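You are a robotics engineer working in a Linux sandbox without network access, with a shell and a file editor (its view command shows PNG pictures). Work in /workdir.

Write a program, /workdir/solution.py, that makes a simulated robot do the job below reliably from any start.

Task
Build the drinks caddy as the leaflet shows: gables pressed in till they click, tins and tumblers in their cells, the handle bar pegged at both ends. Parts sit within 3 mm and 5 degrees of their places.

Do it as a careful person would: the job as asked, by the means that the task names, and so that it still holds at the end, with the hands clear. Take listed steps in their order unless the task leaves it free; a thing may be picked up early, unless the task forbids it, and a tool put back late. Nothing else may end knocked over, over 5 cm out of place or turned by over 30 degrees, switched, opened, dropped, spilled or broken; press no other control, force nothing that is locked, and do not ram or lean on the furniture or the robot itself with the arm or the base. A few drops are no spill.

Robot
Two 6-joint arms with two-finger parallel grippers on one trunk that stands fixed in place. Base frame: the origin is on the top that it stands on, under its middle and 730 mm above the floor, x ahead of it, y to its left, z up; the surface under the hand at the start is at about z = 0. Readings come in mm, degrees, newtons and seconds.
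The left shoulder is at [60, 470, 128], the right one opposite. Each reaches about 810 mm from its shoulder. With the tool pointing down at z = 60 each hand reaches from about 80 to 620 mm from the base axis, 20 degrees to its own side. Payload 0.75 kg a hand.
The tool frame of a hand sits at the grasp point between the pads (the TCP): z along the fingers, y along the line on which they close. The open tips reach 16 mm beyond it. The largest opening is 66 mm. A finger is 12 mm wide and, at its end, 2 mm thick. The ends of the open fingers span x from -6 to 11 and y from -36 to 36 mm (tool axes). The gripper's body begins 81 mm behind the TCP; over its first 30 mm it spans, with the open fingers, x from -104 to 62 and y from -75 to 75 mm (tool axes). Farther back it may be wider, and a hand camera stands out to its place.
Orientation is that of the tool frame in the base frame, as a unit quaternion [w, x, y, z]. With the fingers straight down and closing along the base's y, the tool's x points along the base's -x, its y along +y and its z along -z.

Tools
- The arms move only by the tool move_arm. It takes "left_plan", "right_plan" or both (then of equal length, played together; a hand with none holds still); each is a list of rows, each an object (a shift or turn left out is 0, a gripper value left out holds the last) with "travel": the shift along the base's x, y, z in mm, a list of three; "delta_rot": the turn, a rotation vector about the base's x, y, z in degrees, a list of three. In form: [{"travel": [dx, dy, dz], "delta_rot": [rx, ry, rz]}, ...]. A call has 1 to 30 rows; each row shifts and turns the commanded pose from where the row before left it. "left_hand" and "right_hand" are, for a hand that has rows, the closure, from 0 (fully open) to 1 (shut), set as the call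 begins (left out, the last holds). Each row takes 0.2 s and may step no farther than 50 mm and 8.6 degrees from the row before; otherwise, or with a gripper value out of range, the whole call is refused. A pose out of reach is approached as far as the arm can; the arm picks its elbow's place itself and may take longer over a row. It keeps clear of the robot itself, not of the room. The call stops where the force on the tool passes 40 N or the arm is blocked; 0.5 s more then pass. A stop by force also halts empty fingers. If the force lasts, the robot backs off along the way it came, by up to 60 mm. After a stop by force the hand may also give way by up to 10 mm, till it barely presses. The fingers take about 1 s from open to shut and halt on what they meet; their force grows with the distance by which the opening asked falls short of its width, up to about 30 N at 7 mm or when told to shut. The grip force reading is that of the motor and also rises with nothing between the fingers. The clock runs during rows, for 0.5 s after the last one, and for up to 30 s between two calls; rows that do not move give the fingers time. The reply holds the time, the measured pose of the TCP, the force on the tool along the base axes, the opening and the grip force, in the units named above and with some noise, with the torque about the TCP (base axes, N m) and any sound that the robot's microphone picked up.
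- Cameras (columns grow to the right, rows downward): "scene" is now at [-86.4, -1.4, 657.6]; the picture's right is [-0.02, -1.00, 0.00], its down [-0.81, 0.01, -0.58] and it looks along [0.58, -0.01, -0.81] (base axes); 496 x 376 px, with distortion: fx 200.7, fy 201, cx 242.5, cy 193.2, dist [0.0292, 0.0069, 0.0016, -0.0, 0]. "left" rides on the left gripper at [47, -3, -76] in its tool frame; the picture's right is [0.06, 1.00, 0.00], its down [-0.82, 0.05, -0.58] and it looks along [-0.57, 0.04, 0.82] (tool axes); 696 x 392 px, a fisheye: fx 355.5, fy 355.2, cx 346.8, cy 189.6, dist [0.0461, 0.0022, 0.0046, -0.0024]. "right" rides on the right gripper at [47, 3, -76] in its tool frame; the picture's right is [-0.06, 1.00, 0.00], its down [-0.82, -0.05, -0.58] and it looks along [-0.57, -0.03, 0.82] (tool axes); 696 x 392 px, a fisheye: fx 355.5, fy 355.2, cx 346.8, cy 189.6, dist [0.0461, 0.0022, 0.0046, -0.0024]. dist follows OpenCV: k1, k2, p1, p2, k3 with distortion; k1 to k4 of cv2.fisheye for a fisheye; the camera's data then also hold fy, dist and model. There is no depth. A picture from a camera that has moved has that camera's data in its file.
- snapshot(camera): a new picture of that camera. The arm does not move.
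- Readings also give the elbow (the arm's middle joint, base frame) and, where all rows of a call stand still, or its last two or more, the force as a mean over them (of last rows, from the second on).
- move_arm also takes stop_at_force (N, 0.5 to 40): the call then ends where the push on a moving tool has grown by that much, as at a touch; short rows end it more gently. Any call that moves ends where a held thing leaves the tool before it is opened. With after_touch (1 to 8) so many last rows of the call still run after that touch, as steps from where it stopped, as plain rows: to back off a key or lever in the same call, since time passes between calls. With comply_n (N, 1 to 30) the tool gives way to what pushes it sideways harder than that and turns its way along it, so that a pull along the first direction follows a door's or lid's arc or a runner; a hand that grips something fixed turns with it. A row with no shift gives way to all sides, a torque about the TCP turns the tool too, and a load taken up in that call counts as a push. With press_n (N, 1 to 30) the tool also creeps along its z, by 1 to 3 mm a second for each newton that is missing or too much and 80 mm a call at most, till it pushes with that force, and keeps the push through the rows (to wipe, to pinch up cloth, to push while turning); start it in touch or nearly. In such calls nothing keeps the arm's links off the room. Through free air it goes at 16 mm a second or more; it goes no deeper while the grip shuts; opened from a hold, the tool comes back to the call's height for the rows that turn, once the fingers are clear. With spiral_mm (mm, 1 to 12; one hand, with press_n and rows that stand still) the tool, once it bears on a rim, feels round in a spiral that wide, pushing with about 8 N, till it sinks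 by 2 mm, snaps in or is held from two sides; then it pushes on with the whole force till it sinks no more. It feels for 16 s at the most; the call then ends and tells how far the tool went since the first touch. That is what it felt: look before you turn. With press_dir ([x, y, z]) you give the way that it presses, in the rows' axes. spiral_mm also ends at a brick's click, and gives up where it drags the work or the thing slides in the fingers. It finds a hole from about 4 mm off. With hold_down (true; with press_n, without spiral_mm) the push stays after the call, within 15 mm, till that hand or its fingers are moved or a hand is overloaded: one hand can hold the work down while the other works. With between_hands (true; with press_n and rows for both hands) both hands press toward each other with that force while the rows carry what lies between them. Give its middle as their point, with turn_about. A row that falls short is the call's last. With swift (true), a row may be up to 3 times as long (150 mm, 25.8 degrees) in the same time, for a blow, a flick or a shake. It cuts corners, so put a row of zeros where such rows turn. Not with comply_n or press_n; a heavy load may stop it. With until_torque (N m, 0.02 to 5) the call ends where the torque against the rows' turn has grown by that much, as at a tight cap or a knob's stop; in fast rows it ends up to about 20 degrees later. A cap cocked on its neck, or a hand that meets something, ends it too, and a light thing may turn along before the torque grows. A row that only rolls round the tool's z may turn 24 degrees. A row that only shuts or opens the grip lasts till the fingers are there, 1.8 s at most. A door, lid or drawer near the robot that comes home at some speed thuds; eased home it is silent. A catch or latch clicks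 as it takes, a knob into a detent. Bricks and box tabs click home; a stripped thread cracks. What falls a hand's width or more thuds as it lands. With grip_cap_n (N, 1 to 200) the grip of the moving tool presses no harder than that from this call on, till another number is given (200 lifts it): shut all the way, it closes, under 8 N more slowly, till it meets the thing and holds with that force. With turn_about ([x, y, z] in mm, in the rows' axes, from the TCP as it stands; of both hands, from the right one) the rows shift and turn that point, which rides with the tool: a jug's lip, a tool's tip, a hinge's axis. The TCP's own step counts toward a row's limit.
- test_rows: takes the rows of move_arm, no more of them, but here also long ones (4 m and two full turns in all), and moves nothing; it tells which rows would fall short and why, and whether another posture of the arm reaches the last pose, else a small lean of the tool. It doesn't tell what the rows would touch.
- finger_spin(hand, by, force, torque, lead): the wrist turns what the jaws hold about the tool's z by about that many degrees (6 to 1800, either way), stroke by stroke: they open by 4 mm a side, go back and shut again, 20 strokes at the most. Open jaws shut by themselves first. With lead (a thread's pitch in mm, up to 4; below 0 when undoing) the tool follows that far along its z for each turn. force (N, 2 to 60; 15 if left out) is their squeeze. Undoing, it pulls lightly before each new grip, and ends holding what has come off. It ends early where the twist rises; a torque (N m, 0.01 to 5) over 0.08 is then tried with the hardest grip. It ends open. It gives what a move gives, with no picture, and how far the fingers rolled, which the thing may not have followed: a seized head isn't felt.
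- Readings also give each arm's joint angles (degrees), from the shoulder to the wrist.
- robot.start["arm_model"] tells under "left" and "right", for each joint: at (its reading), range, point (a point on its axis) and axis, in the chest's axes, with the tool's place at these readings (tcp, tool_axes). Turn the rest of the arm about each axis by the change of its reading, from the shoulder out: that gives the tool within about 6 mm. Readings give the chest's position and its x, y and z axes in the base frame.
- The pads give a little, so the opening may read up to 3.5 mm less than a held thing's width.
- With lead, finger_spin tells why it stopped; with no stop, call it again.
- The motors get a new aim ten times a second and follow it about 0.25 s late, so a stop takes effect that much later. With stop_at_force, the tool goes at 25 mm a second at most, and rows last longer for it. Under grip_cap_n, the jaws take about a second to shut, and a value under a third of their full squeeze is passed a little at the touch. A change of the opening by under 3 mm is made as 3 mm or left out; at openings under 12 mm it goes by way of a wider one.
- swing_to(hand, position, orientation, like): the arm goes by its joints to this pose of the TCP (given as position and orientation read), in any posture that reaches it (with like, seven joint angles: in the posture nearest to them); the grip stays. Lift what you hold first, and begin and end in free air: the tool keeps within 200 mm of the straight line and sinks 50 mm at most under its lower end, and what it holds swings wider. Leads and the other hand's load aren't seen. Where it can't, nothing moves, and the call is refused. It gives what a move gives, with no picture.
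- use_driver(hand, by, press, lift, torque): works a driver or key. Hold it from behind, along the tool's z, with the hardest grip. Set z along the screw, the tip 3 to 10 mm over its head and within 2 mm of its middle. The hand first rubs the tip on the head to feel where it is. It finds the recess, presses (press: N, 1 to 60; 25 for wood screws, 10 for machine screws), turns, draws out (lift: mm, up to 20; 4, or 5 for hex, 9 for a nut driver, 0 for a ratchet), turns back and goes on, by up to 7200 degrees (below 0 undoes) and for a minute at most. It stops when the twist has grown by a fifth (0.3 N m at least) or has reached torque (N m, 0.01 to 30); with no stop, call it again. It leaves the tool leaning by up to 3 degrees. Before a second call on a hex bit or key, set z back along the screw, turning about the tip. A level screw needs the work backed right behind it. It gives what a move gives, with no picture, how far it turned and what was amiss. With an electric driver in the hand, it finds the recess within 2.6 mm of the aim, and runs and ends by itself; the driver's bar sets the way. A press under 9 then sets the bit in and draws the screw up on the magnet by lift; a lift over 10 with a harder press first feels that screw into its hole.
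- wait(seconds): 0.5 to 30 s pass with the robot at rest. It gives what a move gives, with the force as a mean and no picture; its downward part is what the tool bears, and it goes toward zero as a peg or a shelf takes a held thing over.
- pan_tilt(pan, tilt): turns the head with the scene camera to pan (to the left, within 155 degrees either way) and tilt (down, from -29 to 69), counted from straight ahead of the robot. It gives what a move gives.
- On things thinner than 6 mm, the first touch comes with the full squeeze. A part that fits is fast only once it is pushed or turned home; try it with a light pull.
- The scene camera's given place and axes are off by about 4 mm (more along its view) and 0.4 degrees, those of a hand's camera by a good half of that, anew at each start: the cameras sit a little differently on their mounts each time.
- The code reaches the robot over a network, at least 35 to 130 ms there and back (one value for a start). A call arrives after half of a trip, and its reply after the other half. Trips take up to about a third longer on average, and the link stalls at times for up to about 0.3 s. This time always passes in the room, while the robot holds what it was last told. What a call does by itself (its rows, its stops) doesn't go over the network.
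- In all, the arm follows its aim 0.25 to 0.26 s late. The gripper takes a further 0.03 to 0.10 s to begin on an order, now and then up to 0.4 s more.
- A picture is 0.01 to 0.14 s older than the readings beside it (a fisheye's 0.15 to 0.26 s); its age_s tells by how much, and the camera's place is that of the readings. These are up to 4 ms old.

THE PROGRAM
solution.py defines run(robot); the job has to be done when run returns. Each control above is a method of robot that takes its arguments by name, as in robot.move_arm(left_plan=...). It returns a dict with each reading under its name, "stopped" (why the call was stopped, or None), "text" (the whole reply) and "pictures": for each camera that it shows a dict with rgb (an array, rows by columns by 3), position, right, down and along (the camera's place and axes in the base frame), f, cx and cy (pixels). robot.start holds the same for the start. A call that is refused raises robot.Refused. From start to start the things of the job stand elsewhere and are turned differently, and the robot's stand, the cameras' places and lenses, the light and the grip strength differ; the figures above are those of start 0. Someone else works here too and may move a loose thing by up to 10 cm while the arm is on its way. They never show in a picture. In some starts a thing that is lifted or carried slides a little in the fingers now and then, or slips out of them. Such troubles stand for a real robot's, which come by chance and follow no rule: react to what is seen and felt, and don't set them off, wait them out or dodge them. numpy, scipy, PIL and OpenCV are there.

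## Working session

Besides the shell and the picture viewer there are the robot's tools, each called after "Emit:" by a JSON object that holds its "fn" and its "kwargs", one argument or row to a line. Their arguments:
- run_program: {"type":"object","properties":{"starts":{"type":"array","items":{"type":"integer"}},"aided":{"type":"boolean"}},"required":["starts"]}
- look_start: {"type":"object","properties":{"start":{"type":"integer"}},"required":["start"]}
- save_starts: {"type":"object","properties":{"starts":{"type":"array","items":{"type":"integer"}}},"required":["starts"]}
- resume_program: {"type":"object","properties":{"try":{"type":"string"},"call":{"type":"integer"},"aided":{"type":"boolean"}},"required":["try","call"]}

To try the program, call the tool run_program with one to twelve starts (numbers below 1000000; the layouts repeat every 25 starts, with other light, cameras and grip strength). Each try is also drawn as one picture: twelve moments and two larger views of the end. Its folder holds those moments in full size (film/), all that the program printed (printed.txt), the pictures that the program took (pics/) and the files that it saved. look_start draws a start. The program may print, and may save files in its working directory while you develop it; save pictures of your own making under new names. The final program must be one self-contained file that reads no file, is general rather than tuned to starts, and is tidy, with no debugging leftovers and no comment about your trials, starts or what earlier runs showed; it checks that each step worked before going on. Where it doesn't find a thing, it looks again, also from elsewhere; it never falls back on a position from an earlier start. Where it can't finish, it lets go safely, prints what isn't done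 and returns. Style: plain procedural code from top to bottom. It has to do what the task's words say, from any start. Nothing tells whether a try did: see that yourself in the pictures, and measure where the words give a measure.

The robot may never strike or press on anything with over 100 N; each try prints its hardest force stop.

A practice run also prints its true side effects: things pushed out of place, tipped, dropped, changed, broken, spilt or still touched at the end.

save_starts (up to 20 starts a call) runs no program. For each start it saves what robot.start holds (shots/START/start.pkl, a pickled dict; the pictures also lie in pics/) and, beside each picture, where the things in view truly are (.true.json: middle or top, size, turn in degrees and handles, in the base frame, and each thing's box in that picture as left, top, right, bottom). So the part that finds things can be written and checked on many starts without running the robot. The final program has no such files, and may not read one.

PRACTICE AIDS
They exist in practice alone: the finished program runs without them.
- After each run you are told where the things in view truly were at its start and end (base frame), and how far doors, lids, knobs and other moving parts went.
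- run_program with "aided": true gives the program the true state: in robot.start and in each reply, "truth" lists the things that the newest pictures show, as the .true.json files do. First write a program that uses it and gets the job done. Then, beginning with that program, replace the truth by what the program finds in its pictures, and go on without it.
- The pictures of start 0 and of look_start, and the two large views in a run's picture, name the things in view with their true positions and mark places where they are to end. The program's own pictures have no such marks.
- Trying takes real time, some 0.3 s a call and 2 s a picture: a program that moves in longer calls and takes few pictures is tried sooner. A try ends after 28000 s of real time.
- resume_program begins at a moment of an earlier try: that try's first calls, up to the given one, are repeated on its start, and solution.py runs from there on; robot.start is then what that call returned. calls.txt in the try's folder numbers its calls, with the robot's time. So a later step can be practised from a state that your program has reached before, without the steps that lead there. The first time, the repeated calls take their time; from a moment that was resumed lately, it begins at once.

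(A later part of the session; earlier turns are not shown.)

```bash
cd /workdir && cat src/g_planning.py src/h_handling.py
```

```text
# ---------------------------------------------------------------- choosing holds
#
# A grip is the tool's pose in a part's frame. The fingers close along the part's y, with the
# middle of their pads on a chosen spot; the hand may lean in the part's x-z plane.

def handling(width, opening, entry, xs, zs, tilts, step=180):
    """How a kind of part is handled: its width, the opening to take it with, the way from its seat
    to where it first meets the caddy, its grips with their costs, and the turns that leave it the same."""
    spots = list(itertools.product(xs, zs, tilts))
    return Record(width=width, opening=opening, entry=np.array(entry, float),
                  grips=np.array([pose([x, 0, z], ry(tilt) @ DOWN) @ pose(-10 * UP) for x, z, tilt in spots]),
                  costs=np.array([0.3 * abs(tilt - tilts[0]) + 0.3 * abs(abs(x) - abs(xs[0])) + 6 * zs.index(z)
                                  for x, z, tilt in spots]),
                  turns=np.array([pose(R=rz(angle)) for angle in range(0, 360, step)]))


TILTS = (0, 15, -15, 30, -30, 45, -45)
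RAIL = handling(6, 24, [0, 0, 50], (0, 12, -12), (33,), TILTS)
TIN = handling(53, 66, [0, 0, 50], (0,), (72, 79), TILTS, 15)
HANDLING = {
    "divider": handling(6, 24, [0, 0, 11], (14, -14, 30, -30, 45, -45), (22, 33), TILTS),
    "gable": handling(6, 24, [0, 0, 11], (0,), (90,), TILTS),
    "middle rail": RAIL, "side rail": RAIL, "orange tin": TIN, "lemon tin": TIN, "berry tin": TIN,
    "tumbler": handling(53, 66, [0, 0, 50], (0,), (68, 75), TILTS, 15),
    "bar": handling(16, 36, [-228, 0, 0], (-114,), (4.5,), (-35, -25, -45)),
    "peg": handling(16, 26, [0, 0, 30], (0,), (16, 20), TILTS + (60, -60, 75, -75), 15),
}
SEATS = {
    "divider": [pose([x, 0, 0], rz(90)) for x in (-33, 33)],
    "gable": [pose([x, 0, 0], rz(90)) for x in (-99, 99)],
    "middle rail": [pose()],
    "side rail": [pose([0, y, 0]) for y in (-66, 66)],
    "orange tin": [pose([-66, 33, 0])], "lemon tin": [pose([0, 33, 0])], "berry tin": [pose([66, 33, 0])],
    "tumbler": [pose([x, -33, 0]) for x in (-66, 0, 66)],
    "bar": [pose([0, 0, HOLE_HEIGHT])],
    "peg": [pose([x, 0, HOLE_HEIGHT + 4]) for x in (-111, 111)],
}
CANS = ("orange tin", "lemon tin", "berry tin", "tumbler")
HOVER = 8.0
LEAST_ROOM = 1.0


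def entry_pose(kind, seat, beyond):
    entry = HANDLING[kind].entry
    return seat @ pose(entry + beyond * unit(entry))


def pick_poses(part, grips):
    """For each grip and turn: the tool's poses before the grasp, at it, and after the lift."""
    T = part.T @ HANDLING[part.kind].turns @ grips[:, None]
    return np.stack([T @ pose(-50 * UP), T, pose(45 * UP) @ T], 2)


def place_poses(kind, seat, grips):
    """For each grip and turn: the tool's poses from before the entry to the seat, and after letting go."""
    way = entry_pose(kind, np.eye(4), HOVER + 12)[:3, 3]
    seats = seat @ HANDLING[kind].turns
    poses = [seats @ pose(way * share) @ grips[:, None] for share in np.linspace(1, 0, 2 + int(norm(way) / 80))]
    return np.stack(poses + [poses[-1] @ pose(-35 * UP)], 2)


def reach_costs(arm, poses):
    """The postures for rows of poses, and for each row a cost that grows near the joints' limits."""
    paths = postures(arm, poses)
    spare = spare_of(paths).min(-1)
    smooth = np.abs(np.diff(paths, axis=-2)).max((-1, -2)) < 45
    return paths, np.where((spare > 3) & smooth, 150 / np.maximum(spare, 1), np.inf)


def best_row(job, arm, poses, points, bodies):
    """The cost and the number of the row of poses that is easiest to reach and leaves most room."""
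    paths, costs = reach_costs(arm, poses)
    best = (np.inf, 0)
    for row in np.argsort(costs):
        if costs[row] >= best[0]:
            break
        room = clearance(job, arm, paths[row], points, bodies, 10)
        if room > LEAST_ROOM:
            best = min(best, (costs[row] + 60 / room - 6, row))
    return best


def fixed_obstacles(job, but):
    return [body for body in placed_bodies(job) if not among(body, but)] + [new_body("post", np.eye(4), POST)]


def plan_transfer(job, part, seat):
    """The best arm, grip and turn for taking a part and setting it into a seat; None if there is none."""
    rules, bodies = HANDLING[part.kind], fixed_obstacles(job, [part])
    picks, places = pick_poses(part, rules.grips), place_poses(part.kind, job.floor.T @ seat, rules.grips)
    open_hand, letting_go = hand_points(rules.opening), hand_points(rules.width + 4)
    bounds = [(cost, arm.hand, number) for arm in job.arms.values() for number, cost in
              enumerate(rules.costs + reach_costs(arm, picks)[1].min(1) + reach_costs(arm, places)[1].min(1))]
    best = Record(cost=np.inf)
    for bound, hand, number in sorted(bounds):
        if bound >= best.cost:
            break
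        arm, grip = job.arms[hand], rules.grips[number]
        if depth_in(part.shape, apply(grip, open_hand)).min() < LEAST_ROOM:
            continue
        cost, row = best_row(job, arm, picks[number], open_hand, bodies)
        if cost < np.inf:
            cost += rules.costs[number] + best_row(job, arm, places[number], letting_go, bodies)[0]
        if cost < best.cost:
            best = Record(cost=cost, part=part, seat=seat, arm=arm, grip=grip, turn=rules.turns[row])
    return best if best.cost < np.inf else None


# ---------------------------------------------------------------- choosing where the caddy stands

OUTLINE = SHAPES["floor"].marks[SHAPES["floor"].marks[:, 2] < -11.9][::3]
FINE = 4.0


def flat_poses(spots):
    """Poses of the caddy from rows of x, y and heading."""
    T = np.tile(pose(12 * UP), spots.shape[:-1] + (1, 1))
    T[..., :2, 3] = spots[..., :2]
    T[..., :3, :3] = Rotation.from_rotvec(spots.reshape(-1, 3)[:, 2:] * UP, degrees=True).as_matrix().reshape(T[..., :3, :3].shape)
    return T


def free_table(job):
    """For each spot of the table: how far it is to the nearest thing other than the caddy."""
    taken = cv2.resize(np.uint8(job.heights > 0), None, fx=CELL / FINE, fy=CELL / FINE, interpolation=cv2.INTER_NEAREST)
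    outlines = [apply(body.T, body.shape.corners) for body in fixed_obstacles(job, group_of(job, job.floor))]
    for corners in outlines + [round_piece((100, 0)) + shoulder for shoulder in SHOULDER.values()]:
        cv2.fillConvexPoly(taken, cv2.convexHull(np.int32(((corners[:, :2] - CORNER) / FINE).round()[:, ::-1])), 1)
    return np.float32(ndimage.distance_transform_edt(1 - taken) * FINE)


def room_on_table(free, spots):
    T = flat_poses(spots)
    points = T[..., None, :2, 3] + OUTLINE[:, :2] @ np.swapaxes(T[..., :2, :2], -1, -2)
    return sample(free, (points.reshape(-1, len(OUTLINE), 2) - CORNER)[..., ::-1] / FINE).min(1).reshape(spots.shape[:-1])


def step_costs(job, part, seat, stands):
    """For each pose of the caddy: roughly what it would cost to set a part into its seat."""
    rules, costs = HANDLING[part.kind], np.full(len(stands), 100.0)
    places = place_poses(part.kind, seat, rules.grips)[:, ::1 + len(rules.turns) // 10, [0, -2]]
    for arm in job.arms.values():
        picks = rules.costs + reach_costs(arm, pick_poses(part, rules.grips))[1].min(1)
        for number in np.argsort(picks)[:min(12, np.isfinite(picks).sum())]:
            poses = stands[:, None, None] @ places[number]
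            paths = postures(arm, poses)
            cost = 150 / np.maximum(spare_of(paths).min(-1) - 2, 0.1)
            cost[(poses[..., 0, 3] > 520).any(-1) | (np.hypot(poses[..., 0, 3] + 30, poses[..., 1, 3]) < 200).any(-1)] = np.inf
            costs = np.minimum(costs, picks[number] + cost.min(1))
    return costs


def open_seats(job, kind):
    return [seat for seat in job.seats[kind] if not any(body.done and body.seat is seat for body in job.bodies)]


def loose_parts(job, kind):
    return [body for body in placed_bodies(job) if body.kind == kind and not body.done]


def pairings(job, kind, stands):
    """The ways to pair the loose parts of a kind with the open seats, and their costs for each pose of the caddy."""
    parts, seats = loose_parts(job, kind), open_seats(job, kind)
    costs = [[step_costs(job, part, seat, stands) ** 2 for seat in seats] for part in parts]
    orders = list(itertools.permutations(range(len(seats)), len(parts)))
    return ([[(part, seats[j]) for part, j in zip(parts, order)] for order in orders],
            np.array([sum((costs[i][j] for i, j in enumerate(order)), np.zeros(len(stands))) for order in orders]))


def work_costs(job, kinds, spots):
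    """For each place of the caddy: how hard it would be to put in the loose parts of those kinds."""
    return sum(pairings(job, kind, flat_poses(spots))[1].min(0) for kind in kinds)


def next_transfer(job, kind):
    """The plan for the easiest part of a kind that leaves the others within reach; None if there is none."""
    orders, costs = pairings(job, kind, job.floor.T[None])
    for number in np.argsort(costs[:, 0]):
        plans = [plan for part, seat in orders[number] if (plan := plan_transfer(job, part, seat))]
        if plans:
            return min(plans, key=lambda plan: plan.cost)
    return None


def spot_of(T):
    return np.r_[T[:2, 3], heading(T[:3, 0])]


def drag_route(free, start, goal, spots):
    """The places on the roomiest way, with one bend, along which the caddy can slide to a goal; None if there is none."""
    bends = np.vstack([(start + goal) / 2, spots[np.random.default_rng(3).permutation(len(spots))[:300]]])
    bends[:, 2] = bends[0, 2] + wrap(bends[:, 2] - bends[0, 2], 180)
    shares = np.linspace(0, 1, 9)[1:, None]
    ways = np.concatenate([start + (bends[:, None] - start) * shares, bends[:, None] + (goal - bends[:, None]) * shares], 1)
    room = room_on_table(free, ways).min(1)
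    length = (np.linalg.norm((bends - start) * [1, 1, 2], axis=1) + np.linalg.norm((goal - bends) * [1, 1, 2], axis=1))
    best = np.argmax(np.minimum(room, 20) - length / 25 - 100 * (room < min(10, room_on_table(free, start[None])[0] - 1)))
    return ways[best] if room[best] >= min(10, room_on_table(free, start[None])[0] - 1) else None


def better_stands(job):
    """Ways to slide the caddy to where the rest of the job is clearly easier, best first."""
    free, here = free_table(job), spot_of(job.floor.T)
    spots = np.array(list(itertools.product(range(170, 380, 15), range(-60, 260, 15), range(-90, 90, 10))), float)
    spots = np.vstack([here, spots[room_on_table(free, spots) > 16]])
    spots[:, 2] = here[2] + wrap(spots[:, 2] - here[2], 180)
    halves = (0,) if any(body.done and body.kind in CANS for body in job.bodies) else (0, 180)
    costs = np.min([work_costs(job, CANS, spots + [0, 0, half]) for half in halves], axis=0)
    costs += work_costs(job, [kind for kind in SEATS if kind not in CANS], spots)
    costs[1:] += 500 + 3 * np.linalg.norm((spots[1:] - here) * [1, 1, 2], axis=1)
    for number in np.argsort(costs)[:40]:
        if number == 0:
            return
        way = drag_route(free, here, spots[number], spots)
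        if way is not None:
            yield way


# ---------------------------------------------------------------- measuring with the hand cameras

RESTING = np.array([1, 1, 0.3, 0.04, 0.04, 0.3])
PLAY = {"divider": [0.3, 0.3, 0.3, 1.2, 0.2, 0.2], "gable": [0.3, 0.3, 0.3, 1, 0.2, 0.2],
        "middle rail": [0.3, 0.3, 0.3, 0.5, 0.2, 0.1], "side rail": [0.3, 0.3, 0.3, 0.5, 0.2, 0.1],
        "bar": [0.5, 0.3, 0.3, 1, 0.1, 0.1], "peg": [0.5, 0.5, 1, 1, 1, 0]}
CAN_PLAY, RACK_PLAY = [1, 1, 0.3, 0.2, 0.2, 0], [3, 0.5, 0.3, 1.5, 0.2, 0.4]


def group_freedoms(job, base, doubt):
    """How a thing on the table, and each part that it carries, may be off."""
    group = group_of(job, base)
    round_thing = len(HANDLING[base.kind].turns) > 2 if base.kind in HANDLING else False
    whole = freedom(np.maximum(doubt * RESTING, [0, 0, 1, 0.2, 0.2, 0]) * [1, 1, 1, 1, 1, not round_thing], group)
    return [whole] + [freedom(PLAY.get(part.kind, CAN_PLAY) if part.done else RACK_PLAY, [part]) for part in group[1:]]


def refine(job, base, views, doubt):
    """Fits a thing and what it carries to pictures."""
    grain = min(norm(base.T[:3, 3] - view.T[:3, 3]) / view.focus[0] for view in views)
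    reach = int(min(24, max(6, 2.5 * doubt / grain)))
    return fit(views, group_of(job, base), placed_bodies(job), group_freedoms(job, base, doubt), (reach, 4, 3))


def hidden_share(eye, points, bodies):
    distances = np.linalg.norm(points - eye, axis=1)
    return (cast(bodies, eye, unit(points - eye))[0] < distances - 2).mean()


def make_way(job, arm, poses):
    """Parks the other arm if it would be near this one at those poses."""
    other = job.arms[OTHER[arm.hand]]
    points = hand_points(FULL_OPENING, arm.holds, arm.grip)
    far = Record(heights=np.full((1, 1), -1e3), walls=np.full(3, 1e4))
    if not other.holds and clearance(far, arm, postures(arm, np.array(poses)), points, arm_bodies(other)) < 30:
        park(job, other)


def reach(job, arm, target, **options):
    """Takes the tool to a pose, with the other arm out of the way."""
    make_way(job, arm, [target])
    try:
        travel(job, arm, target, **options)
    except Trouble:
        park(job, job.arms[OTHER[arm.hand]])
        travel(job, arm, target, **options)


def inspect(job, arm, part, near):
    """A picture of a part from a slanting viewpoint that lies near a posture."""
    points = apply(part.T, part.shape.marks[::5])
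    others = [body for body in placed_bodies(job) if body is not part]
    choices = viewpoints(job, arm, points.mean(0), (50, 65), (210, 250, 300))
    for choice in choices:
        choice.cost = 0.3 * np.abs(choice.q - near).max() + 0.1 * choice.distance
        if HANDLING[part.kind].width < 10:
            choice.cost += 40 * abs(abs(rz(choice.azimuth)[:, 0] @ part.T[:3, 1]) - 0.7)
    choices = sorted(choices, key=lambda choice: choice.cost)[:30]
    choice = first_free(job, arm, choices, lambda c: c.cost + 60 * hidden_share((c.T @ arm.camera)[:3, 3], points, others))
    if choice is None:
        raise Trouble(f"there is no place from which to see the {part.kind}")
    reach(job, arm, choice.T, still=2, **closure(arm, FULL_OPENING))
    return look(job, arm.hand)


def post_watcher(job, arm, focus):
    """Brings the other hand's camera to where it sees a held part and its seat from the side."""
    watcher, part = job.arms[OTHER[arm.hand]], arm.holds
    points = apply(part.T, part.shape.marks[::3])
    others = [body for body in placed_bodies(job) if body is not part] + arm_bodies(arm)
    choices = viewpoints(job, watcher, focus, (20, 35, 50), (180, 220, 270, 330), range(0, 360, 15))
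    for choice in choices:
        across = abs(rz(choice.azimuth)[:, 0] @ tool(arm)[:3, 1])
        choice.cost = 0.05 * effort(watcher, choice.q) + 0.15 * choice.distance + 50 * (1 - across) + 0.5 * abs(choice.dip - 35)
    choices = sorted(choices, key=lambda choice: choice.cost)[:80]
    choice = first_free(job, watcher, choices, lambda c: c.cost + 60 * hidden_share((c.T @ watcher.camera)[:3, 3], points, others))
    if choice is None:
        raise Trouble(f"there is no place from which to watch the {part.kind}")
    if norm(gap(tool(watcher), choice.T)) > 8:
        travel(job, watcher, choice.T, still=2, **closure(watcher, FULL_OPENING))


def measure_hold(job, arm, doubt):
    """Measures the caddy and the held part against the hand that holds it, with both hand cameras."""
    part, views = arm.holds, [look(job, arm.hand), look(job, OTHER[arm.hand])]
    freedoms = group_freedoms(job, job.floor, doubt)
    freedoms.append(freedom([3, 3, 3, 0.5, 0.5, 0.5], views=views[1:], frame=job.floor.T))
    freedoms.append(freedom([doubt, 0.3, doubt, 0.7, doubt, 0.7], [part], frame=tool(arm)))
    result = fit(views, group_of(job, job.floor) + [part], placed_bodies(job), freedoms, (int(4 + 3 * doubt), 4, 3))
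    arm.grip = inverse(part.T) @ tool(arm)
    return result


# ---------------------------------------------------------------- taking and setting in

def squared(grip):
    """A grip as it is once the pads have centred the part between them."""
    return pose(grip[:3, 3] * [1, 0, 1], ry(heading([-grip[2, 2], -grip[0, 2]])) @ DOWN)


def grasp(job, arm, part, grip):
    """Goes down on a part, looking on the way, and shuts the fingers on it."""
    rules, base = HANDLING[part.kind], part.base or part
    reach(job, arm, part.T @ grip @ pose(-50 * UP), still=2, **closure(arm, FULL_OPENING))
    refine(job, base, [look(job, arm.hand)], 2)
    set_opening(job, arm, rules.opening)
    go(job, arm, part.T @ grip @ pose(-30 * UP), pace=12)
    go(job, arm, part.T @ grip, pace=10, still=2)
    settle(job, arm, part.T @ grip, within=1.0, tries=2)
    held = squared(inverse(part.T) @ tool(arm))
    set_opening(job, arm, 0)
    if abs(arm.opening - (rules.width - 1.5)) > 3:
        raise Trouble(f"the fingers did not get the {part.kind}")
    return held


def take(job, plan):
    arm, part = plan.arm, plan.part
    base = part.base or part
    refine(job, base, [inspect(job, arm, part, postures(arm, part.T @ plan.turn @ plan.grip))], 8)
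    part.T = part.T @ plan.turn
    arm.grip = grasp(job, arm, part, plan.grip)
    arm.holds, part.base = part, None
    go(job, arm, shifted(tool(arm), 45 * UP), pace=10, free=False)


def seat_pose(job, arm, seat):
    """The seat, turned as suits the hand best."""
    part = arm.holds
    rules = HANDLING[part.kind]
    cost, row = best_row(job, arm, place_poses(part.kind, job.floor.T @ seat, arm.grip[None])[0],
                         hand_points(rules.width + 4), fixed_obstacles(job, [part]))
    if cost == np.inf:
        raise Trouble(f"the {part.kind} cannot be set in as it is held")
    return seat @ rules.turns[row]


def line_up(job, arm, seat):
    """Brings the held part to just before its seat."""
    kind = arm.holds.kind
    reach(job, arm, job.floor.T @ entry_pose(kind, seat, HOVER + 12) @ arm.grip, still=2)
    entry = job.floor.T @ entry_pose(kind, seat, 0)
    post_watcher(job, arm, entry[:3, 3])
    measure_hold(job, arm, 4)
    go(job, arm, job.floor.T @ entry_pose(kind, seat, HOVER) @ arm.grip, pace=6, still=2)
    measure_hold(job, arm, 1.5)
    settle(job, arm, job.floor.T @ entry_pose(kind, seat, 3) @ arm.grip, within=0.4)


def short_of(job, arm, seat):
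    """How far the held part still is from its seat."""
    entry = HANDLING[arm.holds.kind].entry
    return apply(inverse(job.floor.T @ seat), arm.holds.T[:3, 3]) @ unit(entry)


def let_go(job, arm):
    part, arm.holds = arm.holds, None
    set_opening(job, arm, HANDLING[part.kind].width + 6)
    go(job, arm, tool(arm) @ pose(-35 * UP), pace=10, free=False)
```

```bash
cd /workdir && cat dev/build.py dev/hook.py dev/ov.py dev/x2.py dev/x3.py dev/jl.py; ls runs
```

```text
import sys; sys.path.insert(0,'/workdir/dev')
from dbg import source
s=source()
if len(sys.argv)>1:
    s="import os\nos.environ['OMP_NUM_THREADS']=os.environ['OPENBLAS_NUM_THREADS']='1'\n"+s+'\n\n'+open('/workdir/dev/hook.py').read()+'\n'.join(open(f).read() for f in sys.argv[1:] if f!='-')
open('/workdir/solution.py','w').write(s); compile(s,'s','exec')
import sys; sys.path.insert(0,'/workdir/dev')
import dbg,time,traceback,pickle
cv2.setNumThreads(1)
DBG=Record(n=0,job=None,t=0)
def P(*a):
    with open('log.txt','a') as f: print('[%d %.0f]'%(DBG.job.robot.n,DBG.t),*a,file=f)
def show(view,res,scale=2,gain=1.15):
    im=cv2.resize((view.rgb*gain).clip(0,255).astype(np.uint8),None,fx=scale,fy=scale,interpolation=cv2.INTER_CUBIC)
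    for m in res.marks:
        if m.view is view:
            for u,h in zip(project(view,m.points),m.hits):
                cv2.circle(im,tuple(int(c) for c in np.round(((u+.5)*scale-.5)*16)),14,(0,255,255) if h else (255,0,255),-1,cv2.LINE_AA,4)
    return im[::-1,::-1].copy() if view.fisheye else im
_fit=fit
def fit(views,bodies,scene,freedoms,*a,**k):
    r=_fit(views,bodies,scene,freedoms,*a,**k); DBG.n+=1
    who=sys._getframe(1).f_code.co_name; os.makedirs('fits',exist_ok=True)
    for i,v in enumerate(views): cv2.imwrite('fits/%03d_%d_%s.jpg'%(DBG.n,i,who),show(v,r)[...,::-1],[cv2.IMWRITE_JPEG_QUALITY,88])
    P('fit',DBG.n,who,' '.join('%s %.2f'%(b.kind,support(r,b)) for b in bodies),'maxerr %.1f'%np.abs(r.errors).max())
    return r
_take=take_reading
def take_reading(job,r):
    DBG.t=r['t']
    if r['stopped']: P('STOP',r['stopped'][:150])
    if r.get('sound'): P('SOUND',r['sound'])
    return _take(job,r)
_look=look
def look(job,camera):
    v=_look(job,camera)
    job.robot.note(T=v.T,screens=[(b.kind,b.T) for b in v.screens],qs={h:a.q+a.offsets for h,a in job.arms.items()},bases={h:a.base for h,a in job.arms.items()},op={h:a.opening for h,a in job.arms.items()},gain=np.median(job.gains[camera][-9:],axis=0),bodies=[(b.kind,b.T) for b in job.bodies],who=sys._getframe(1).f_code.co_name)
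    return v
_new_job=new_job
def new_job(robot):
    DBG.job=_new_job(dbg.Log(robot)); return DBG.job
def checkpoint(job):
    robot=job.robot; job.robot=None
    shapes={id(s):k for k,s in SHAPES.items()}
    for b in job.bodies: b.shape=None
    pickle.dump(job,open('cp_%d.pkl'%(robot.n+DBG.off),'wb')); job.robot=robot
    for b in job.bodies: b.shape=SHAPES[b.kind]
    P('checkpoint',robot.n+DBG.off)
DBG.off=0
def start_job(robot):
    if robot.start['t']>0:
        f=open('/workdir/dev/resume.txt').read().strip(); DBG.off=int(f.split('cp_')[1][:-4])
        log=dbg.Log(robot); job=DBG.job=pickle.load(open(f,'rb')); job.robot=log
        for b in job.bodies: b.shape=SHAPES[b.kind]
        return job
    job=new_job(robot); survey(job); P('walls',job.walls,[(b.kind,None if b.T is None else b.T[:2,3].round()) for b in job.bodies if b.base is None])
    calibrate(job); job.margin=15
    for h,a in job.arms.items(): P(h,a.offsets,gap(np.eye(4),a.mount),a.lag)
    checkpoint(job)
    return job
import sys; sys.path.insert(0,'/workdir/dev')
from dbg import *
exec(source())
def draw(view,bodies,scale=2,col=(0,255,255)):
    im=cv2.resize(view.rgb.clip(0,255).astype(np.uint8),None,fx=scale,fy=scale,interpolation=cv2.INTER_CUBIC)
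    eye=view.T[:3,3]
    for b in bodies:
        s=b.shape; p=apply(b.T,s.marks); r=unit(p-eye); f1=((s.one@b.T[:3,:3].T)*r).sum(1)<0; f2=((s.two@b.T[:3,:3].T)*r).sum(1)<0
        ok=np.where((s.one*s.two).sum(1)>.9,f1!=f2,f1|f2)
        d=cast(bodies,eye,r)[0]; ok&=d>np.linalg.norm(p-eye,axis=1)-1
        for u in project(view,p[ok]):
            if abs(u).max()<3000: cv2.circle(im,tuple(int(c) for c in np.round(((u+.5)*scale-.5)*16)),14,col,-1,cv2.LINE_AA,4)
    return im[::-1,::-1].copy() if view.fisheye else im
import json
KIND={'caddy floor':'floor','handle bar':'bar','handle peg':'peg','orange powder tin':'orange tin','lemon powder tin':'lemon tin','berry powder tin':'berry tin','steel tumbler':'tumbler'}
def from_truth(things,racks=True):
    out=[]; seen=set()
    for t in things:
        k=KIND.get(t['name'],t['name']); c=np.array(t['centre'],float)
        if k not in SHAPES or (k,tuple(c)) in seen: continue
        seen.add((k,tuple(c)))
        R=rz(t['yaw']+(90 if k in('divider','gable') else 0)); s=SHAPES[k]
        b=new_body(k,pose(c-R@((s.low+s.high)/2),R)); b.tilt=t['tilt']; out.append(b)
    if racks:
        m=[b for b in out if b.kind=='middle rail']; sr=[b for b in out if b.kind=='side rail']
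        if m and sr:
            T=m[0].T.copy(); T[2,3]=0
            if apply(inverse(T),sr[0].T[:3,3])[1]>0: T=T@pose(R=rz(180))
            out.append(new_body('rail rack',T))
        d=sorted([b for b in out if b.kind=='divider'],key=lambda b:b.T[1,3])
        if len(d)==2:
            T=d[0].T.copy(); T[2,3]=0
            if T[1,1]<0: T=T@pose(R=rz(180))
            out.append(new_body('plate rack',T@pose([0,67.5,0])))
    return out
def shot(s):
    S=pickle.load(open(f'/workdir/shots/{s}/start.pkl','rb')); th=[]
    for c in ['scene','left','right']: th+=json.load(open(f'/workdir/shots/{s}/pics/000_{c}.true.json'))['things']
    return S,from_truth(th)
SHOTS=list(range(30))+list(range(50,55))+list(range(75,80))
def show(view,res,scale=2,gain=1.3):
    im=cv2.resize((view.rgb*gain).clip(0,255).astype(np.uint8),None,fx=scale,fy=scale,interpolation=cv2.INTER_CUBIC)
    for m in res.marks:
        if m.view is view:
            for u,h in zip(project(view,m.points),m.hits):
                cv2.circle(im,tuple(int(c) for c in np.round(((u+.5)*scale-.5)*16)),14,(0,255,255) if h else (255,0,255),-1,cv2.LINE_AA,4)
    return im[::-1,::-1].copy() if view.fisheye else im
CAL={'left':([0.73,-0.07,-0.14,-1.58,0.9,0.03],[-0.39,-1.07,0.51,-0.34,0.1,0.08]),'right':([-0.69,-0.21,0.12,1.51,-0.07,-2.66],[-1.1,0.49,-0.14,-0.3,0.04,0.04])}
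def log_views(run,cal=CAL):
    L=load(run); out=[]; tag=''
    for n,k,r in L:
        if n=='note': tag=k.get('tag','')
        if 'left_position' in r: last=r
        if n=='snapshot':
            h=k['camera']; P=r['pictures'][h]; Ts={g:forward(g,read_joints(g,last)+cal[g][0]) for g in HANDS}; scr=[]
            for g in HANDS: scr+=gripper_bodies(Ts[g],last[g+'_grip_width'])[:2 if g==h else 3]
            T=given_pose(P) if h=='scene' else Ts[h]@inverse(forward(h,read_joints(h,last)))@given_pose(P)@twist(np.array(cal[h][1]))
            v=new_view(h,P,T,scr); v.tag=tag; v.tools=Ts; out.append(v)
    return out
def hook_views(run):
    """views as the program saw them"""
    L=load(run); out=[]
    for i,(n,k,r) in enumerate(L):
        if n=='note' and 'screens' in k:
            h,P=list(L[i-1][2]['pictures'].items())[0]; scr=[]
            for g in HANDS: scr+=arm_bodies(Record(hand=g,q=k['qs'][g],offsets=0,base=k.get('bases',{}).get(g,np.eye(4)),opening=k['op'][g]))[:2 if g==h else 9]
            v=new_view(h,P,k['T'],scr); v.raw=P; v.rgb=v.rgb*(k['gain'] if np.ndim(k['gain']) else 1); v.k=k; v.who=k['who']; v.call=sum(1 for x in L[1:i] if x[0]!='note'); out.append(v)
    return out
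def top_view(v,z=0,res=3,xr=(-250,850),yr=(-800,900)):
    x,y=np.meshgrid(np.arange(xr[1],xr[0],-res),np.arange(yr[1],yr[0],-res),indexing='ij'); u=project(v,np.stack([x,y,0*x+z],-1))
    im=(sample(v.rgb,u)*in_picture(v,u)[...,None]).clip(0,255).astype(np.uint8)
    for a in range(-200,xr[1],100): im[int((xr[1]-a)/res),::3]=255
    for a in range(-700,yr[1],100): im[::3 if a else 1,int((yr[1]-a)/res)]=255
    return im
def truth_job(s):
    S,B=shot(s); job=new_job(Record(start=S)); B=list(B)
    for b in job.bodies:
        if b.base is None:
            m=[x for x in B if x.kind==b.kind]
            if m: b.T=m[0].T; B=[x for x in B if x is not m[0]]
    for b in job.bodies:
        if b.base is not None: b.T=b.base.T@b.seat
    scr=[b for a in job.arms.values() for b in arm_bodies(a)]
    v=new_view('scene',S['pictures']['scene'],given_pose(S['pictures']['scene']),scr+[new_body('post',np.eye(4),POST)]); v.rgb*=table_gains(v,placed_bodies(job))
    map_room(job,[v]); job.walls=np.array([750,max(590,job.walls[1]),900]); job.view=v; job.margin=15
    return job
def run(robot):
    job=start_job(robot)
    for kind in ('divider','divider','gable','gable','middle rail','side rail','side rail'):
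        if not loose_parts(job,kind): continue
        plan=next_transfer(job,kind)
        if plan is None: P('no plan',kind); continue
        arm,part=plan.arm,plan.part; P('plan',kind,arm.hand,plan.cost)
        take(job,plan); P('grip',gap(plan.grip,arm.grip),arm.opening); g0=arm.grip
        seat=seat_pose(job,arm,plan.seat); line_up(job,arm,seat); P('in hand',gap(g0,arm.grip),'rel',gap(seat,inverse(job.floor.T)@part.T),arm.force)
        e=norm(HANDLING[kind].entry)
        for d in sorted({e-4,e-11,-1},reverse=True):
            go(job,arm,job.floor.T@seat@pose(d*UP)@arm.grip,pace=3 if d>e-12 else 8,free=False,still=2); P('at',d,gap(seat,inverse(job.floor.T)@part.T),arm.force)
        if short_of(job,arm,seat)>3:
            r=send(job,arm,[],5,press_n=10,spiral_mm=4,press_dir=[0,0,-1]); P('spiral',r['text'][:600],gap(seat,inverse(job.floor.T)@part.T))
        if kind=='gable':
            r=send(job,arm,[],10,press_n=30,press_dir=[0,0,-1]); P('press',r['text'][:900],gap(seat,inverse(job.floor.T)@part.T),arm.force)
        measure_hold(job,arm,1.5); P('seen',gap(seat,inverse(job.floor.T)@part.T))
        if sum(b.done for b in job.bodies)==0:
            part.done=True; part.seat=plan.seat; part.base=job.floor
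            way=next(better_stands(job),None)
            if way is not None:
                P('drag',spot_of(job.floor.T),way[-1]); rel=inverse(job.floor.T)@tool(arm); Ts=flat_poses(way); 
                path=[]; T=tool(arm)
                for F in Ts[[7,15]]: F=shifted(F,(job.floor.T[2,3]-12)*UP); path+=line(arm,T,F@rel,8); T=F@rel
                follow(job,arm,path,free=False,still=2); job.floor.T=tool(arm)@inverse(rel); P('dragged',spot_of(job.floor.T),arm.force,arm.opening)
        part.done=True; part.seat=plan.seat; part.base=job.floor
        let_go(job,arm); r=refine(job,job.floor,[look(job,arm.hand)],3); P('after',gap(seat,inverse(job.floor.T)@part.T),spot_of(job.floor.T))
        checkpoint(job)
    for a in job.arms.values(): park(job,a)
def run(robot):
    job=start_job(robot); arm=job.arms['left']; out=[]
    F=np.array([0.15,1.1,0.45,0.15,0.28,0.3]); rng=np.random.default_rng(0)
    for p in ([280,30,110],[260,250,230]):
        travel(job,arm,pose(p,rz(60)@DOWN),still=2); c0=solve_joints('left',arm.command)-arm.side*F
        def to(c,n=1):
            a=solve_joints('left',arm.command); r=send(job,arm,[forward('left',a+(c-a)*(i+1)/n) for i in range(n)]); out.append((r['t'],n,c,arm.q,arm.force))
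        def rest(s):
            r=take_reading(job,job.robot.wait(seconds=s)); out.append((r['t'],0,out[-1][2],arm.q,arm.force))
        to(c0)
        for s in (1,2,4,8): rest(s)
        for k,n in [(.5,1),(-.5,1),(.9,1),(-.9,1),(1.5,1),(-1.5,1),(1.5,6),(2,3),(2.5,3),(2.7,1),(-1.5,10),(-2,3),(-2.5,3),(0,1)]:
            to(c0+k*F*[1,1,1,1,-1,1],n)
            for s in (.5,.5,1,2)[:4 if abs(k)<1.6 else 1]: rest(s)
        for s in (4,8,16): rest(s)
    pickle.dump(out,open('id.pkl','wb'))
exec(open('/workdir/dev/ov.py').read())
run,h,a,b=sys.argv[1],sys.argv[2],int(sys.argv[3]),int(sys.argv[4])
L=[x for x in load(run) if x[0]!='note']; arm=new_arm(h,L[0][2]); C=arm.command; q0=arm.q; c0=q0
for i,(n,k,r) in enumerate(L):
    if h+'_position' not in r: continue
    rows=k.get(h+'_plan',[])
    for row in rows: C=moved(C,np.r_[row['travel'],row['delta_rot']])
    q=read_joints(h,r); c=solve_joints(h,C)
    if a<=i<=b: print(i,'%.1f'%r['t'],len(rows),'dc',c-c0,'dq',q-q0,'q-c',q-c,'p',r[h+'_position'],r[h+'_force'],{x:y for x,y in k.items() if 'plan' not in x})
    q0,c0=q,c
    if r['stopped'] and rows: C=forward(h,q); c0=q
002_start1
004_start0
005_start2
005_start4
006_start2
007_start2
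008_start2
008_start3
009_start0
009_start11
009_start13
009_start17
009_start21
009_start9
010_start13
010_start5
011_start13
011_start5
012_start5
013_start5
```

View /workdir/start0/pics/000_scene.png

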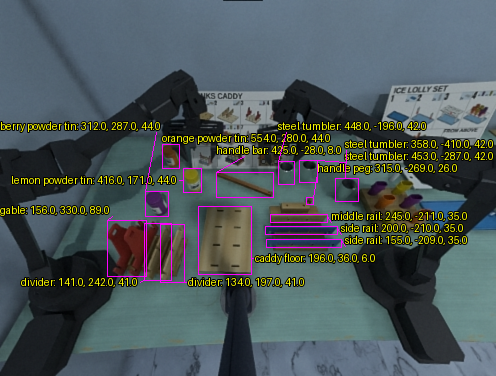

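```bash
cd /workdir && cat dev/dbg.py; cat tab.py; python tab.py | head -40; ls runs/011_start5 runs/013_start5; cat runs/011_start5/log.txt | tail -80
```

```text
import pickle,time,sys,os
import numpy as np, cv2
np.set_printoptions(suppress=True,linewidth=200,precision=2)
class Log:
    def __init__(s,robot):
        s.r=robot; s.f=open('log.pkl','wb'); s.start=robot.start; s.Refused=robot.Refused; s.n=0
        s.put('start',{},robot.start)
    def put(s,n,k,r):
        r=dict(r); r['pictures']={c:dict(p,rgb=cv2.imencode('.png',p['rgb'],[cv2.IMWRITE_PNG_COMPRESSION,1])[1]) for c,p in r.get('pictures',{}).items()}
        pickle.dump((n,k,r),s.f); s.f.flush()
    def note(s,**k): s.put('note',k,{})
    def __getattr__(s,n):
        def f(**k):
            r=getattr(s.r,n)(**k); s.put(n,k,r); s.n+=1
            return r
        return f
def load(run):
    f=open(f'{run}/log.pkl','rb'); out=[]
    while True:
        try: n,k,r=pickle.load(f)
        except (EOFError,pickle.UnpicklingError): return out
        for p in r['pictures'].values(): p['rgb']=cv2.imdecode(p['rgb'],1)
        out.append((n,k,r))
def source(parts=None):
    d='/workdir/src/'
    return ''.join(open(d+f).read() for f in sorted(os.listdir(d)) if f.endswith('.py') and (parts is None or f[0] in parts))
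def sheet(ims,cols,name,scale=1):
    ims=[cv2.resize(i,None,fx=scale,fy=scale,interpolation=cv2.INTER_AREA if scale<1 else cv2.INTER_CUBIC) for i in ims]
    H=max(i.shape[0] for i in ims); W=max(i.shape[1] for i in ims)
    ims=[np.pad(i,((0,H-i.shape[0]),(0,W-i.shape[1]),(0,0))) for i in ims]
    while len(ims)%cols: ims.append(0*ims[0])
    cv2.imwrite('/workdir/v/'+name+'.png',np.vstack([np.hstack(ims[i:i+cols]) for i in range(0,len(ims),cols)])[...,::-1])
import json,glob,sys,pickle
for s in list(range(30))+[50,51,75]:
    T={}
    for c in ['scene','left','right']:
        for t in json.load(open(f'shots/{s}/pics/000_{c}.true.json'))['things']:
            T[(t['name'],tuple(t['centre']))]=t
    def f(n,z=False):
        return ' '.join('(%d,%d%s|%d%s)'%(t['centre'][0],t['centre'][1],',%d'%t['centre'][2] if z else '',t['yaw'],' T%d'%t['tilt'] if t['tilt'] else '') for k,t in sorted(T.items()) if k[0]==n)
    print(s,'F',f('caddy floor'),'G',f('gable'),'M',f('middle rail'),'P',f('handle peg',1),'B',f('handle bar'))
0 F (196,36|177) G (156,330|-99) M (245,-211|-92) P (270,-195,18|-3 T90) (315,-269,26|-180) B (425,-28|-117)
1 F (256,7|-158) G (246,326|-102) M (216,-260|-92) P (265,-292,40|88) (381,-292,26|34) B (452,-31|-99)
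2 F (283,25|-92) G (338,403|-96) M (292,-236|-93) P (340,-268,40|87) (372,-210,26|-68) B (407,47|-89)
3 F (261,191|-124) G (272,550|-67) M (243,-73|-79) P (310,-116,40|-130 T3) (395,-49,26|154) B (457,204|102)
4 F (259,29|92) G (262,369|-109) M (259,-217|-69) P (261,-150,18|9 T90) (289,-206,40|167 T5) B (415,70|-70)
5 F (263,2|1) G (128,329|-66) M (299,-272|-97) P (305,-403,26|176) (352,-249,40|83) B (418,-42|-95)
6 F (232,62|-164) G (272,416|-95) M (206,-187|-58) P (261,-213,40|9 T3) (261,-128,26|-9) B (436,51|-96)
7 F (194,34|171) G (237,348|-115) M (274,-274|-95) P (308,-206,18|170 T90) (329,-334,40|-66 T3) B (460,6|-76)
8 F (242,28|-12) G (229,318|-89) M (209,-242|-89) P (260,-271,40|91) (282,-208,26|36) B (403,16|-89)
9 F (218,201|40) G (251,521|-88 T3) M (220,-83|-88) P (253,-27,18|155 T90) (323,-189,26|180) B (403,199|-95)
10 F (261,24|-84) G (224,328|-116) M (279,-279|-92) P (329,-310,40|88) (351,-245,26|164) B (445,-12|-66)
11 F (178,-13|-103) G (242,306|-115) M (285,-286|-55 T4) P (310,-232,40|125) (311,-284,33|66 T33) B (410,18|-139)
12 F (317,87|-1) G (265,398|-88) M (188,-164|-92) P (240,-78,18|89 T90) (393,-231,26|157) B (488,68|94)
13 F (235,75|-107) G (309,418|-106) M (215,-197|-77) P (236,-170,18|-169 T90) (269,-128,18|-136 T90) B (434,72|97)
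14 F (239,158|-177) G (268,423|-94) M (209,-182|-85) P (231,-117,18|180 T90) (245,-223,40|-1 T5) B (404,68|-96)
15 F (224,24|-4) G (284,332|-110) M (238,-242|-74) P (278,-199,40|106) (295,-257,40|106) B (485,25|-86)
16 F (231,72|178) G (260,370|-95) M (204,-170|-96) P (245,-228,40|7 T3) (271,-175,40|173 T3) B (422,115|-97)
17 F (222,101|139) G (256,415|-85) M (237,-210|-89) P (305,-149,18|96 T114) (324,-214,27|-78 T53) B (459,119|-80)
18 F (285,-4|-105) G (148,334|-82) M (300,-304|-79) P (361,-225,26|-160) (410,-381,26|9) B (466,-4|71)
19 F (223,91|-117) G (282,439|-113) M (241,-218|-64) P (299,-223,40|116) (375,-21,26|157) B (429,72|-99)
20 F (222,67|96) G (259,381|-74) M (208,-230|-58) P (266,-229,40|122) (330,-129,26|-30) B (475,58|82)
21 F (247,-10|-97) G (185,347|-65) M (297,-281|-84) P (327,-255,40|-146 T3) (359,-215,13|86 T102) B (470,10|-106)
22 F (284,-22|-83) G (240,285|-79) M (257,-274|-80 T5) P (287,-312,33|83 T34) (303,-236,40|100) B (423,15|-94)
23 F (271,31|-74) G (249,354|-91) M (228,-264|-106) P (303,-262,26|71) (389,-280,26|-70) B (453,49|-80)
24 F (260,-1|-10) G (207,301|-81) M (304,-261|-82) P (338,-277,39|-162 T6) (349,-224,40|98) B (464,14|-90)
25 F (196,36|177) G (156,330|-99) M (245,-211|-92) P (270,-195,18|-3 T90) (315,-269,26|-180) B (425,-28|-117)
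26 F (256,7|-158) G (246,326|-102) M (216,-260|-92) P (265,-292,40|88) (381,-292,26|34) B (452,-31|-99)
27 F (283,25|-92) G (338,403|-96) M (292,-236|-93) P (340,-268,40|87) (372,-210,26|-68) B (407,47|-89)
28 F (261,191|-124) G (272,550|-67) M (243,-73|-79) P (310,-116,40|-130 T3) (395,-49,26|154) B (457,204|102)
29 F (259,29|92) G (262,369|-109) M (259,-217|-69) P (261,-150,18|9 T90) (289,-206,40|167 T5) B (415,70|-70)
50 F (196,36|177) G (156,330|-99) M (245,-211|-92) P (270,-195,18|-3 T90) (315,-269,26|-180) B (425,-28|-117)
51 F (256,7|-158) G (246,326|-102) M (216,-260|-92) P (265,-292,40|88) (381,-292,26|34) B (452,-31|-99)
75 F (196,36|177) G (156,330|-99) M (245,-211|-92) P (270,-195,18|-3 T90) (315,-269,26|-180) B (425,-28|-117)
runs/011_start5:
calls.txt
cp_105.pkl
cp_137.pkl
cp_44.pkl
cp_74.pkl
film
film.png
fits
log.pkl
log.txt
pics
printed.txt
solution.py

runs/013_start5:
calls.txt
film
film.png
id.pkl
log.pkl
printed.txt
solution.py
left_force: [1.2, -3.2, 1.4]
left_mean force: [-1.47, 0.26, 11.11]
left_ft_torque: [0.05, -0.04, 0.01]
left_grip_width: 5.2
left_gripper_force: 29.0
left_joint angles: [62.4, 35.9, 0.0, 72.7, -1.6, 70.9, -27.5]
left_elbow: [164.3, 272.1, 335.9]
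right_position: [193.3, -98.0, 134.9]
right_orientation: [0.253, -0.406, 0.874, 0.089]
right_force: [-0.9, -4.4, -2.2]
right_mean force: [0.01, -1.65, 1.81]
right_ft_torque: [0.21, -0.03, 0.12]
right_grip_width: 66.1
right_gripper_force: 0.0
right_joint angles: [78 [ 4.41 -0.66 -0.15 -1.25 -0.3   0.33]
[70 150] fit 23 measure_hold floor 0.91 divider 0.66 maxerr 1.7
[70 150] seen [ 1.21 -0.64  0.3   0.19  0.56 -0.07]
[70 150] drag [265.09   4.13   1.61] [260.  15.  40.]
[71 155] dragged [263.64  13.07  40.12] [  6.7 -12.3  -1.6] 5.2
[74 158] fit 24 refine floor 0.03 divider 0.48 maxerr 0.7
[74 158] after [ 1.13 -0.62  0.21  0.25 -0.11 -0.08] [263.49  13.51  40.03]
[74 158] checkpoint 74
[74 158] plan divider left 29.649163666041296
[76 164] fit 25 refine plate rack 0.39 divider 0.82 gable 0.80 gable 0.85 maxerr 1.2
[78 167] fit 26 refine plate rack 0.44 divider 0.86 gable 0.55 gable 0.64 maxerr 0.4
[84 177] grip [ 0.04  0.   -0.91  0.   -0.21  0.  ] 5.2
[90 191] fit 27 measure_hold floor 0.03 divider 0.38 divider 0.66 maxerr 0.7
[93 193] fit 28 measure_hold floor 0.04 divider 0.53 divider 0.61 maxerr 1.3
[97 198] in hand [-0.68 -0.21  0.15 -0.39  0.28  0.01] rel [-0.2   2.09 13.4   0.4  -0.19 -0.03] [-2.   5.3  0.4]
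[98 200] at 7.0 [ 0.44  0.35  6.71  0.05 -0.34 -0.15] [ 0.7 -2.   3.2]
[99 202] at 0.0 [-0.34  0.13  2.29 -0.15 -0.14 -0.16] [-1.1  0.2 10.6]
[100 203] at -1 [-0.48 -0.09  2.39 -0.24 -0.11 -0.19] [ 0.1  0.1 10.9]
[102 203] fit 29 measure_hold floor 0.02 divider 0.49 divider 0.59 maxerr 0.7
[102 203] seen [-0.26  0.08  2.36 -0.05  0.04 -0.06]
[105 206] fit 30 refine floor 0.02 divider 0.26 divider 0.78 maxerr 1.2
[105 206] after [-0.26  0.08  2.29  0.05  1.19 -0.02] [266.04  13.92  39.74]
[105 206] checkpoint 105
[105 206] plan gable left 24.107818533190425
[108 214] fit 31 refine plate rack 0.42 gable 0.55 gable 0.71 maxerr 0.9
[111 220] fit 32 refine plate rack 0.32 gable 0.70 gable 0.86 maxerr 0.5
[116 228] grip [ 0.07 -0.   -0.63  0.   -0.13  0.  ] 4.9
[121 241] fit 33 measure_hold floor 0.04 divider 0.67 divider 0.76 gable 0.78 maxerr 2.6
[124 243] fit 34 measure_hold floor 0.05 divider 0.29 divider 0.63 gable 0.59 maxerr 1.7
[128 248] in hand [ 0.18 -0.55  3.15 -0.33  0.74 -0.99] rel [-3.85  0.53  7.04  0.19 -0.11 -0.29] [-5.4  7.4 -0.1]
[129 250] at 7.0 [-3.42 -0.21  2.08 -0.09 -0.2  -0.31] [-0.2 -1.2  3.8]
[130 252] at 0.0 [-2.37  0.43 -4.72 -0.07 -0.3  -0.28] [ 1.  -0.8  3.6]
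[131 253] at -1 [-2.54 -0.8  -4.84 -0.28 -0.27 -0.31] [-2.4  4.7  1. ]
[132 255] press t: 255.3
left_position: [339.0, 68.2, 109.8]
left_orientation: [0.284, 0.437, 0.847, -0.105]
left_force: [-4.9, 7.1, 27.2]
left_mean force: [-3.53, 4.55, 19.53]
left_ft_torque: [0.15, 0.14, 0.06]
left_grip_width: 5.2
left_gripper_force: 28.8
left_joint angles: [57.6, 9.9, 0.0, 108.0, -12.4, 27.8, 12.2]
left_elbow: [119.0, 377.0, 413.0]
right_position: [270.2, -44.7, 146.1]
right_orientation: [0.234, -0.516, 0.817, 0.112]
right_force: [-0.8, -1.2, 1.2]
right_mean force: [-0.5, -1.86, 1.75]
right_ft_torque: [-0.09, 0.09, 0.03]
right_grip_width: 66.1
right_gripper_force: 0.1
right_joint angles: [65.3, 6.4, 0.0, 103.2, -5.7, 40.8, 4.0]
right_elbow: [99.0, -385.9, 419.9]
left joints allow a turn about the tool's z of: [180.0, -160.0]
chest position: [0.1, 0.1, 128.0]
chest axes: [[1.0, 0.0, 0.0003], [0.0, 1.0, 0.0], [-0.0003, 0.0, 1.0]]
head pan, tilt: [0.0, 57.9]
hardest press of base, trunk [ -3.72 -19.54 -12.46  -5.21   0.12   0.02] [-4.9  7.1 27.2]
[134 255] fit 35 measure_hold floor 0.04 divider 0.00 divider 0.00 gable 0.35 maxerr 0.6
[134 255] seen [-38.08  -4.58  -4.    -5.04  -0.05  -0.28]
[137 258] fit 36 refine floor 0.00 divider 0.00 divider 0.00 gable 0.00 maxerr 1.3
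[137 258] after [-89.44   0.05  -0.11  -5.07   0.26  -0.31] [264.24  13.07  40.46]
[137 258] checkpoint 137
[137 258] no plan gable
[137 258] no plan middle rail
[137 258] no plan side rail
[137 258] no plan side rail
```

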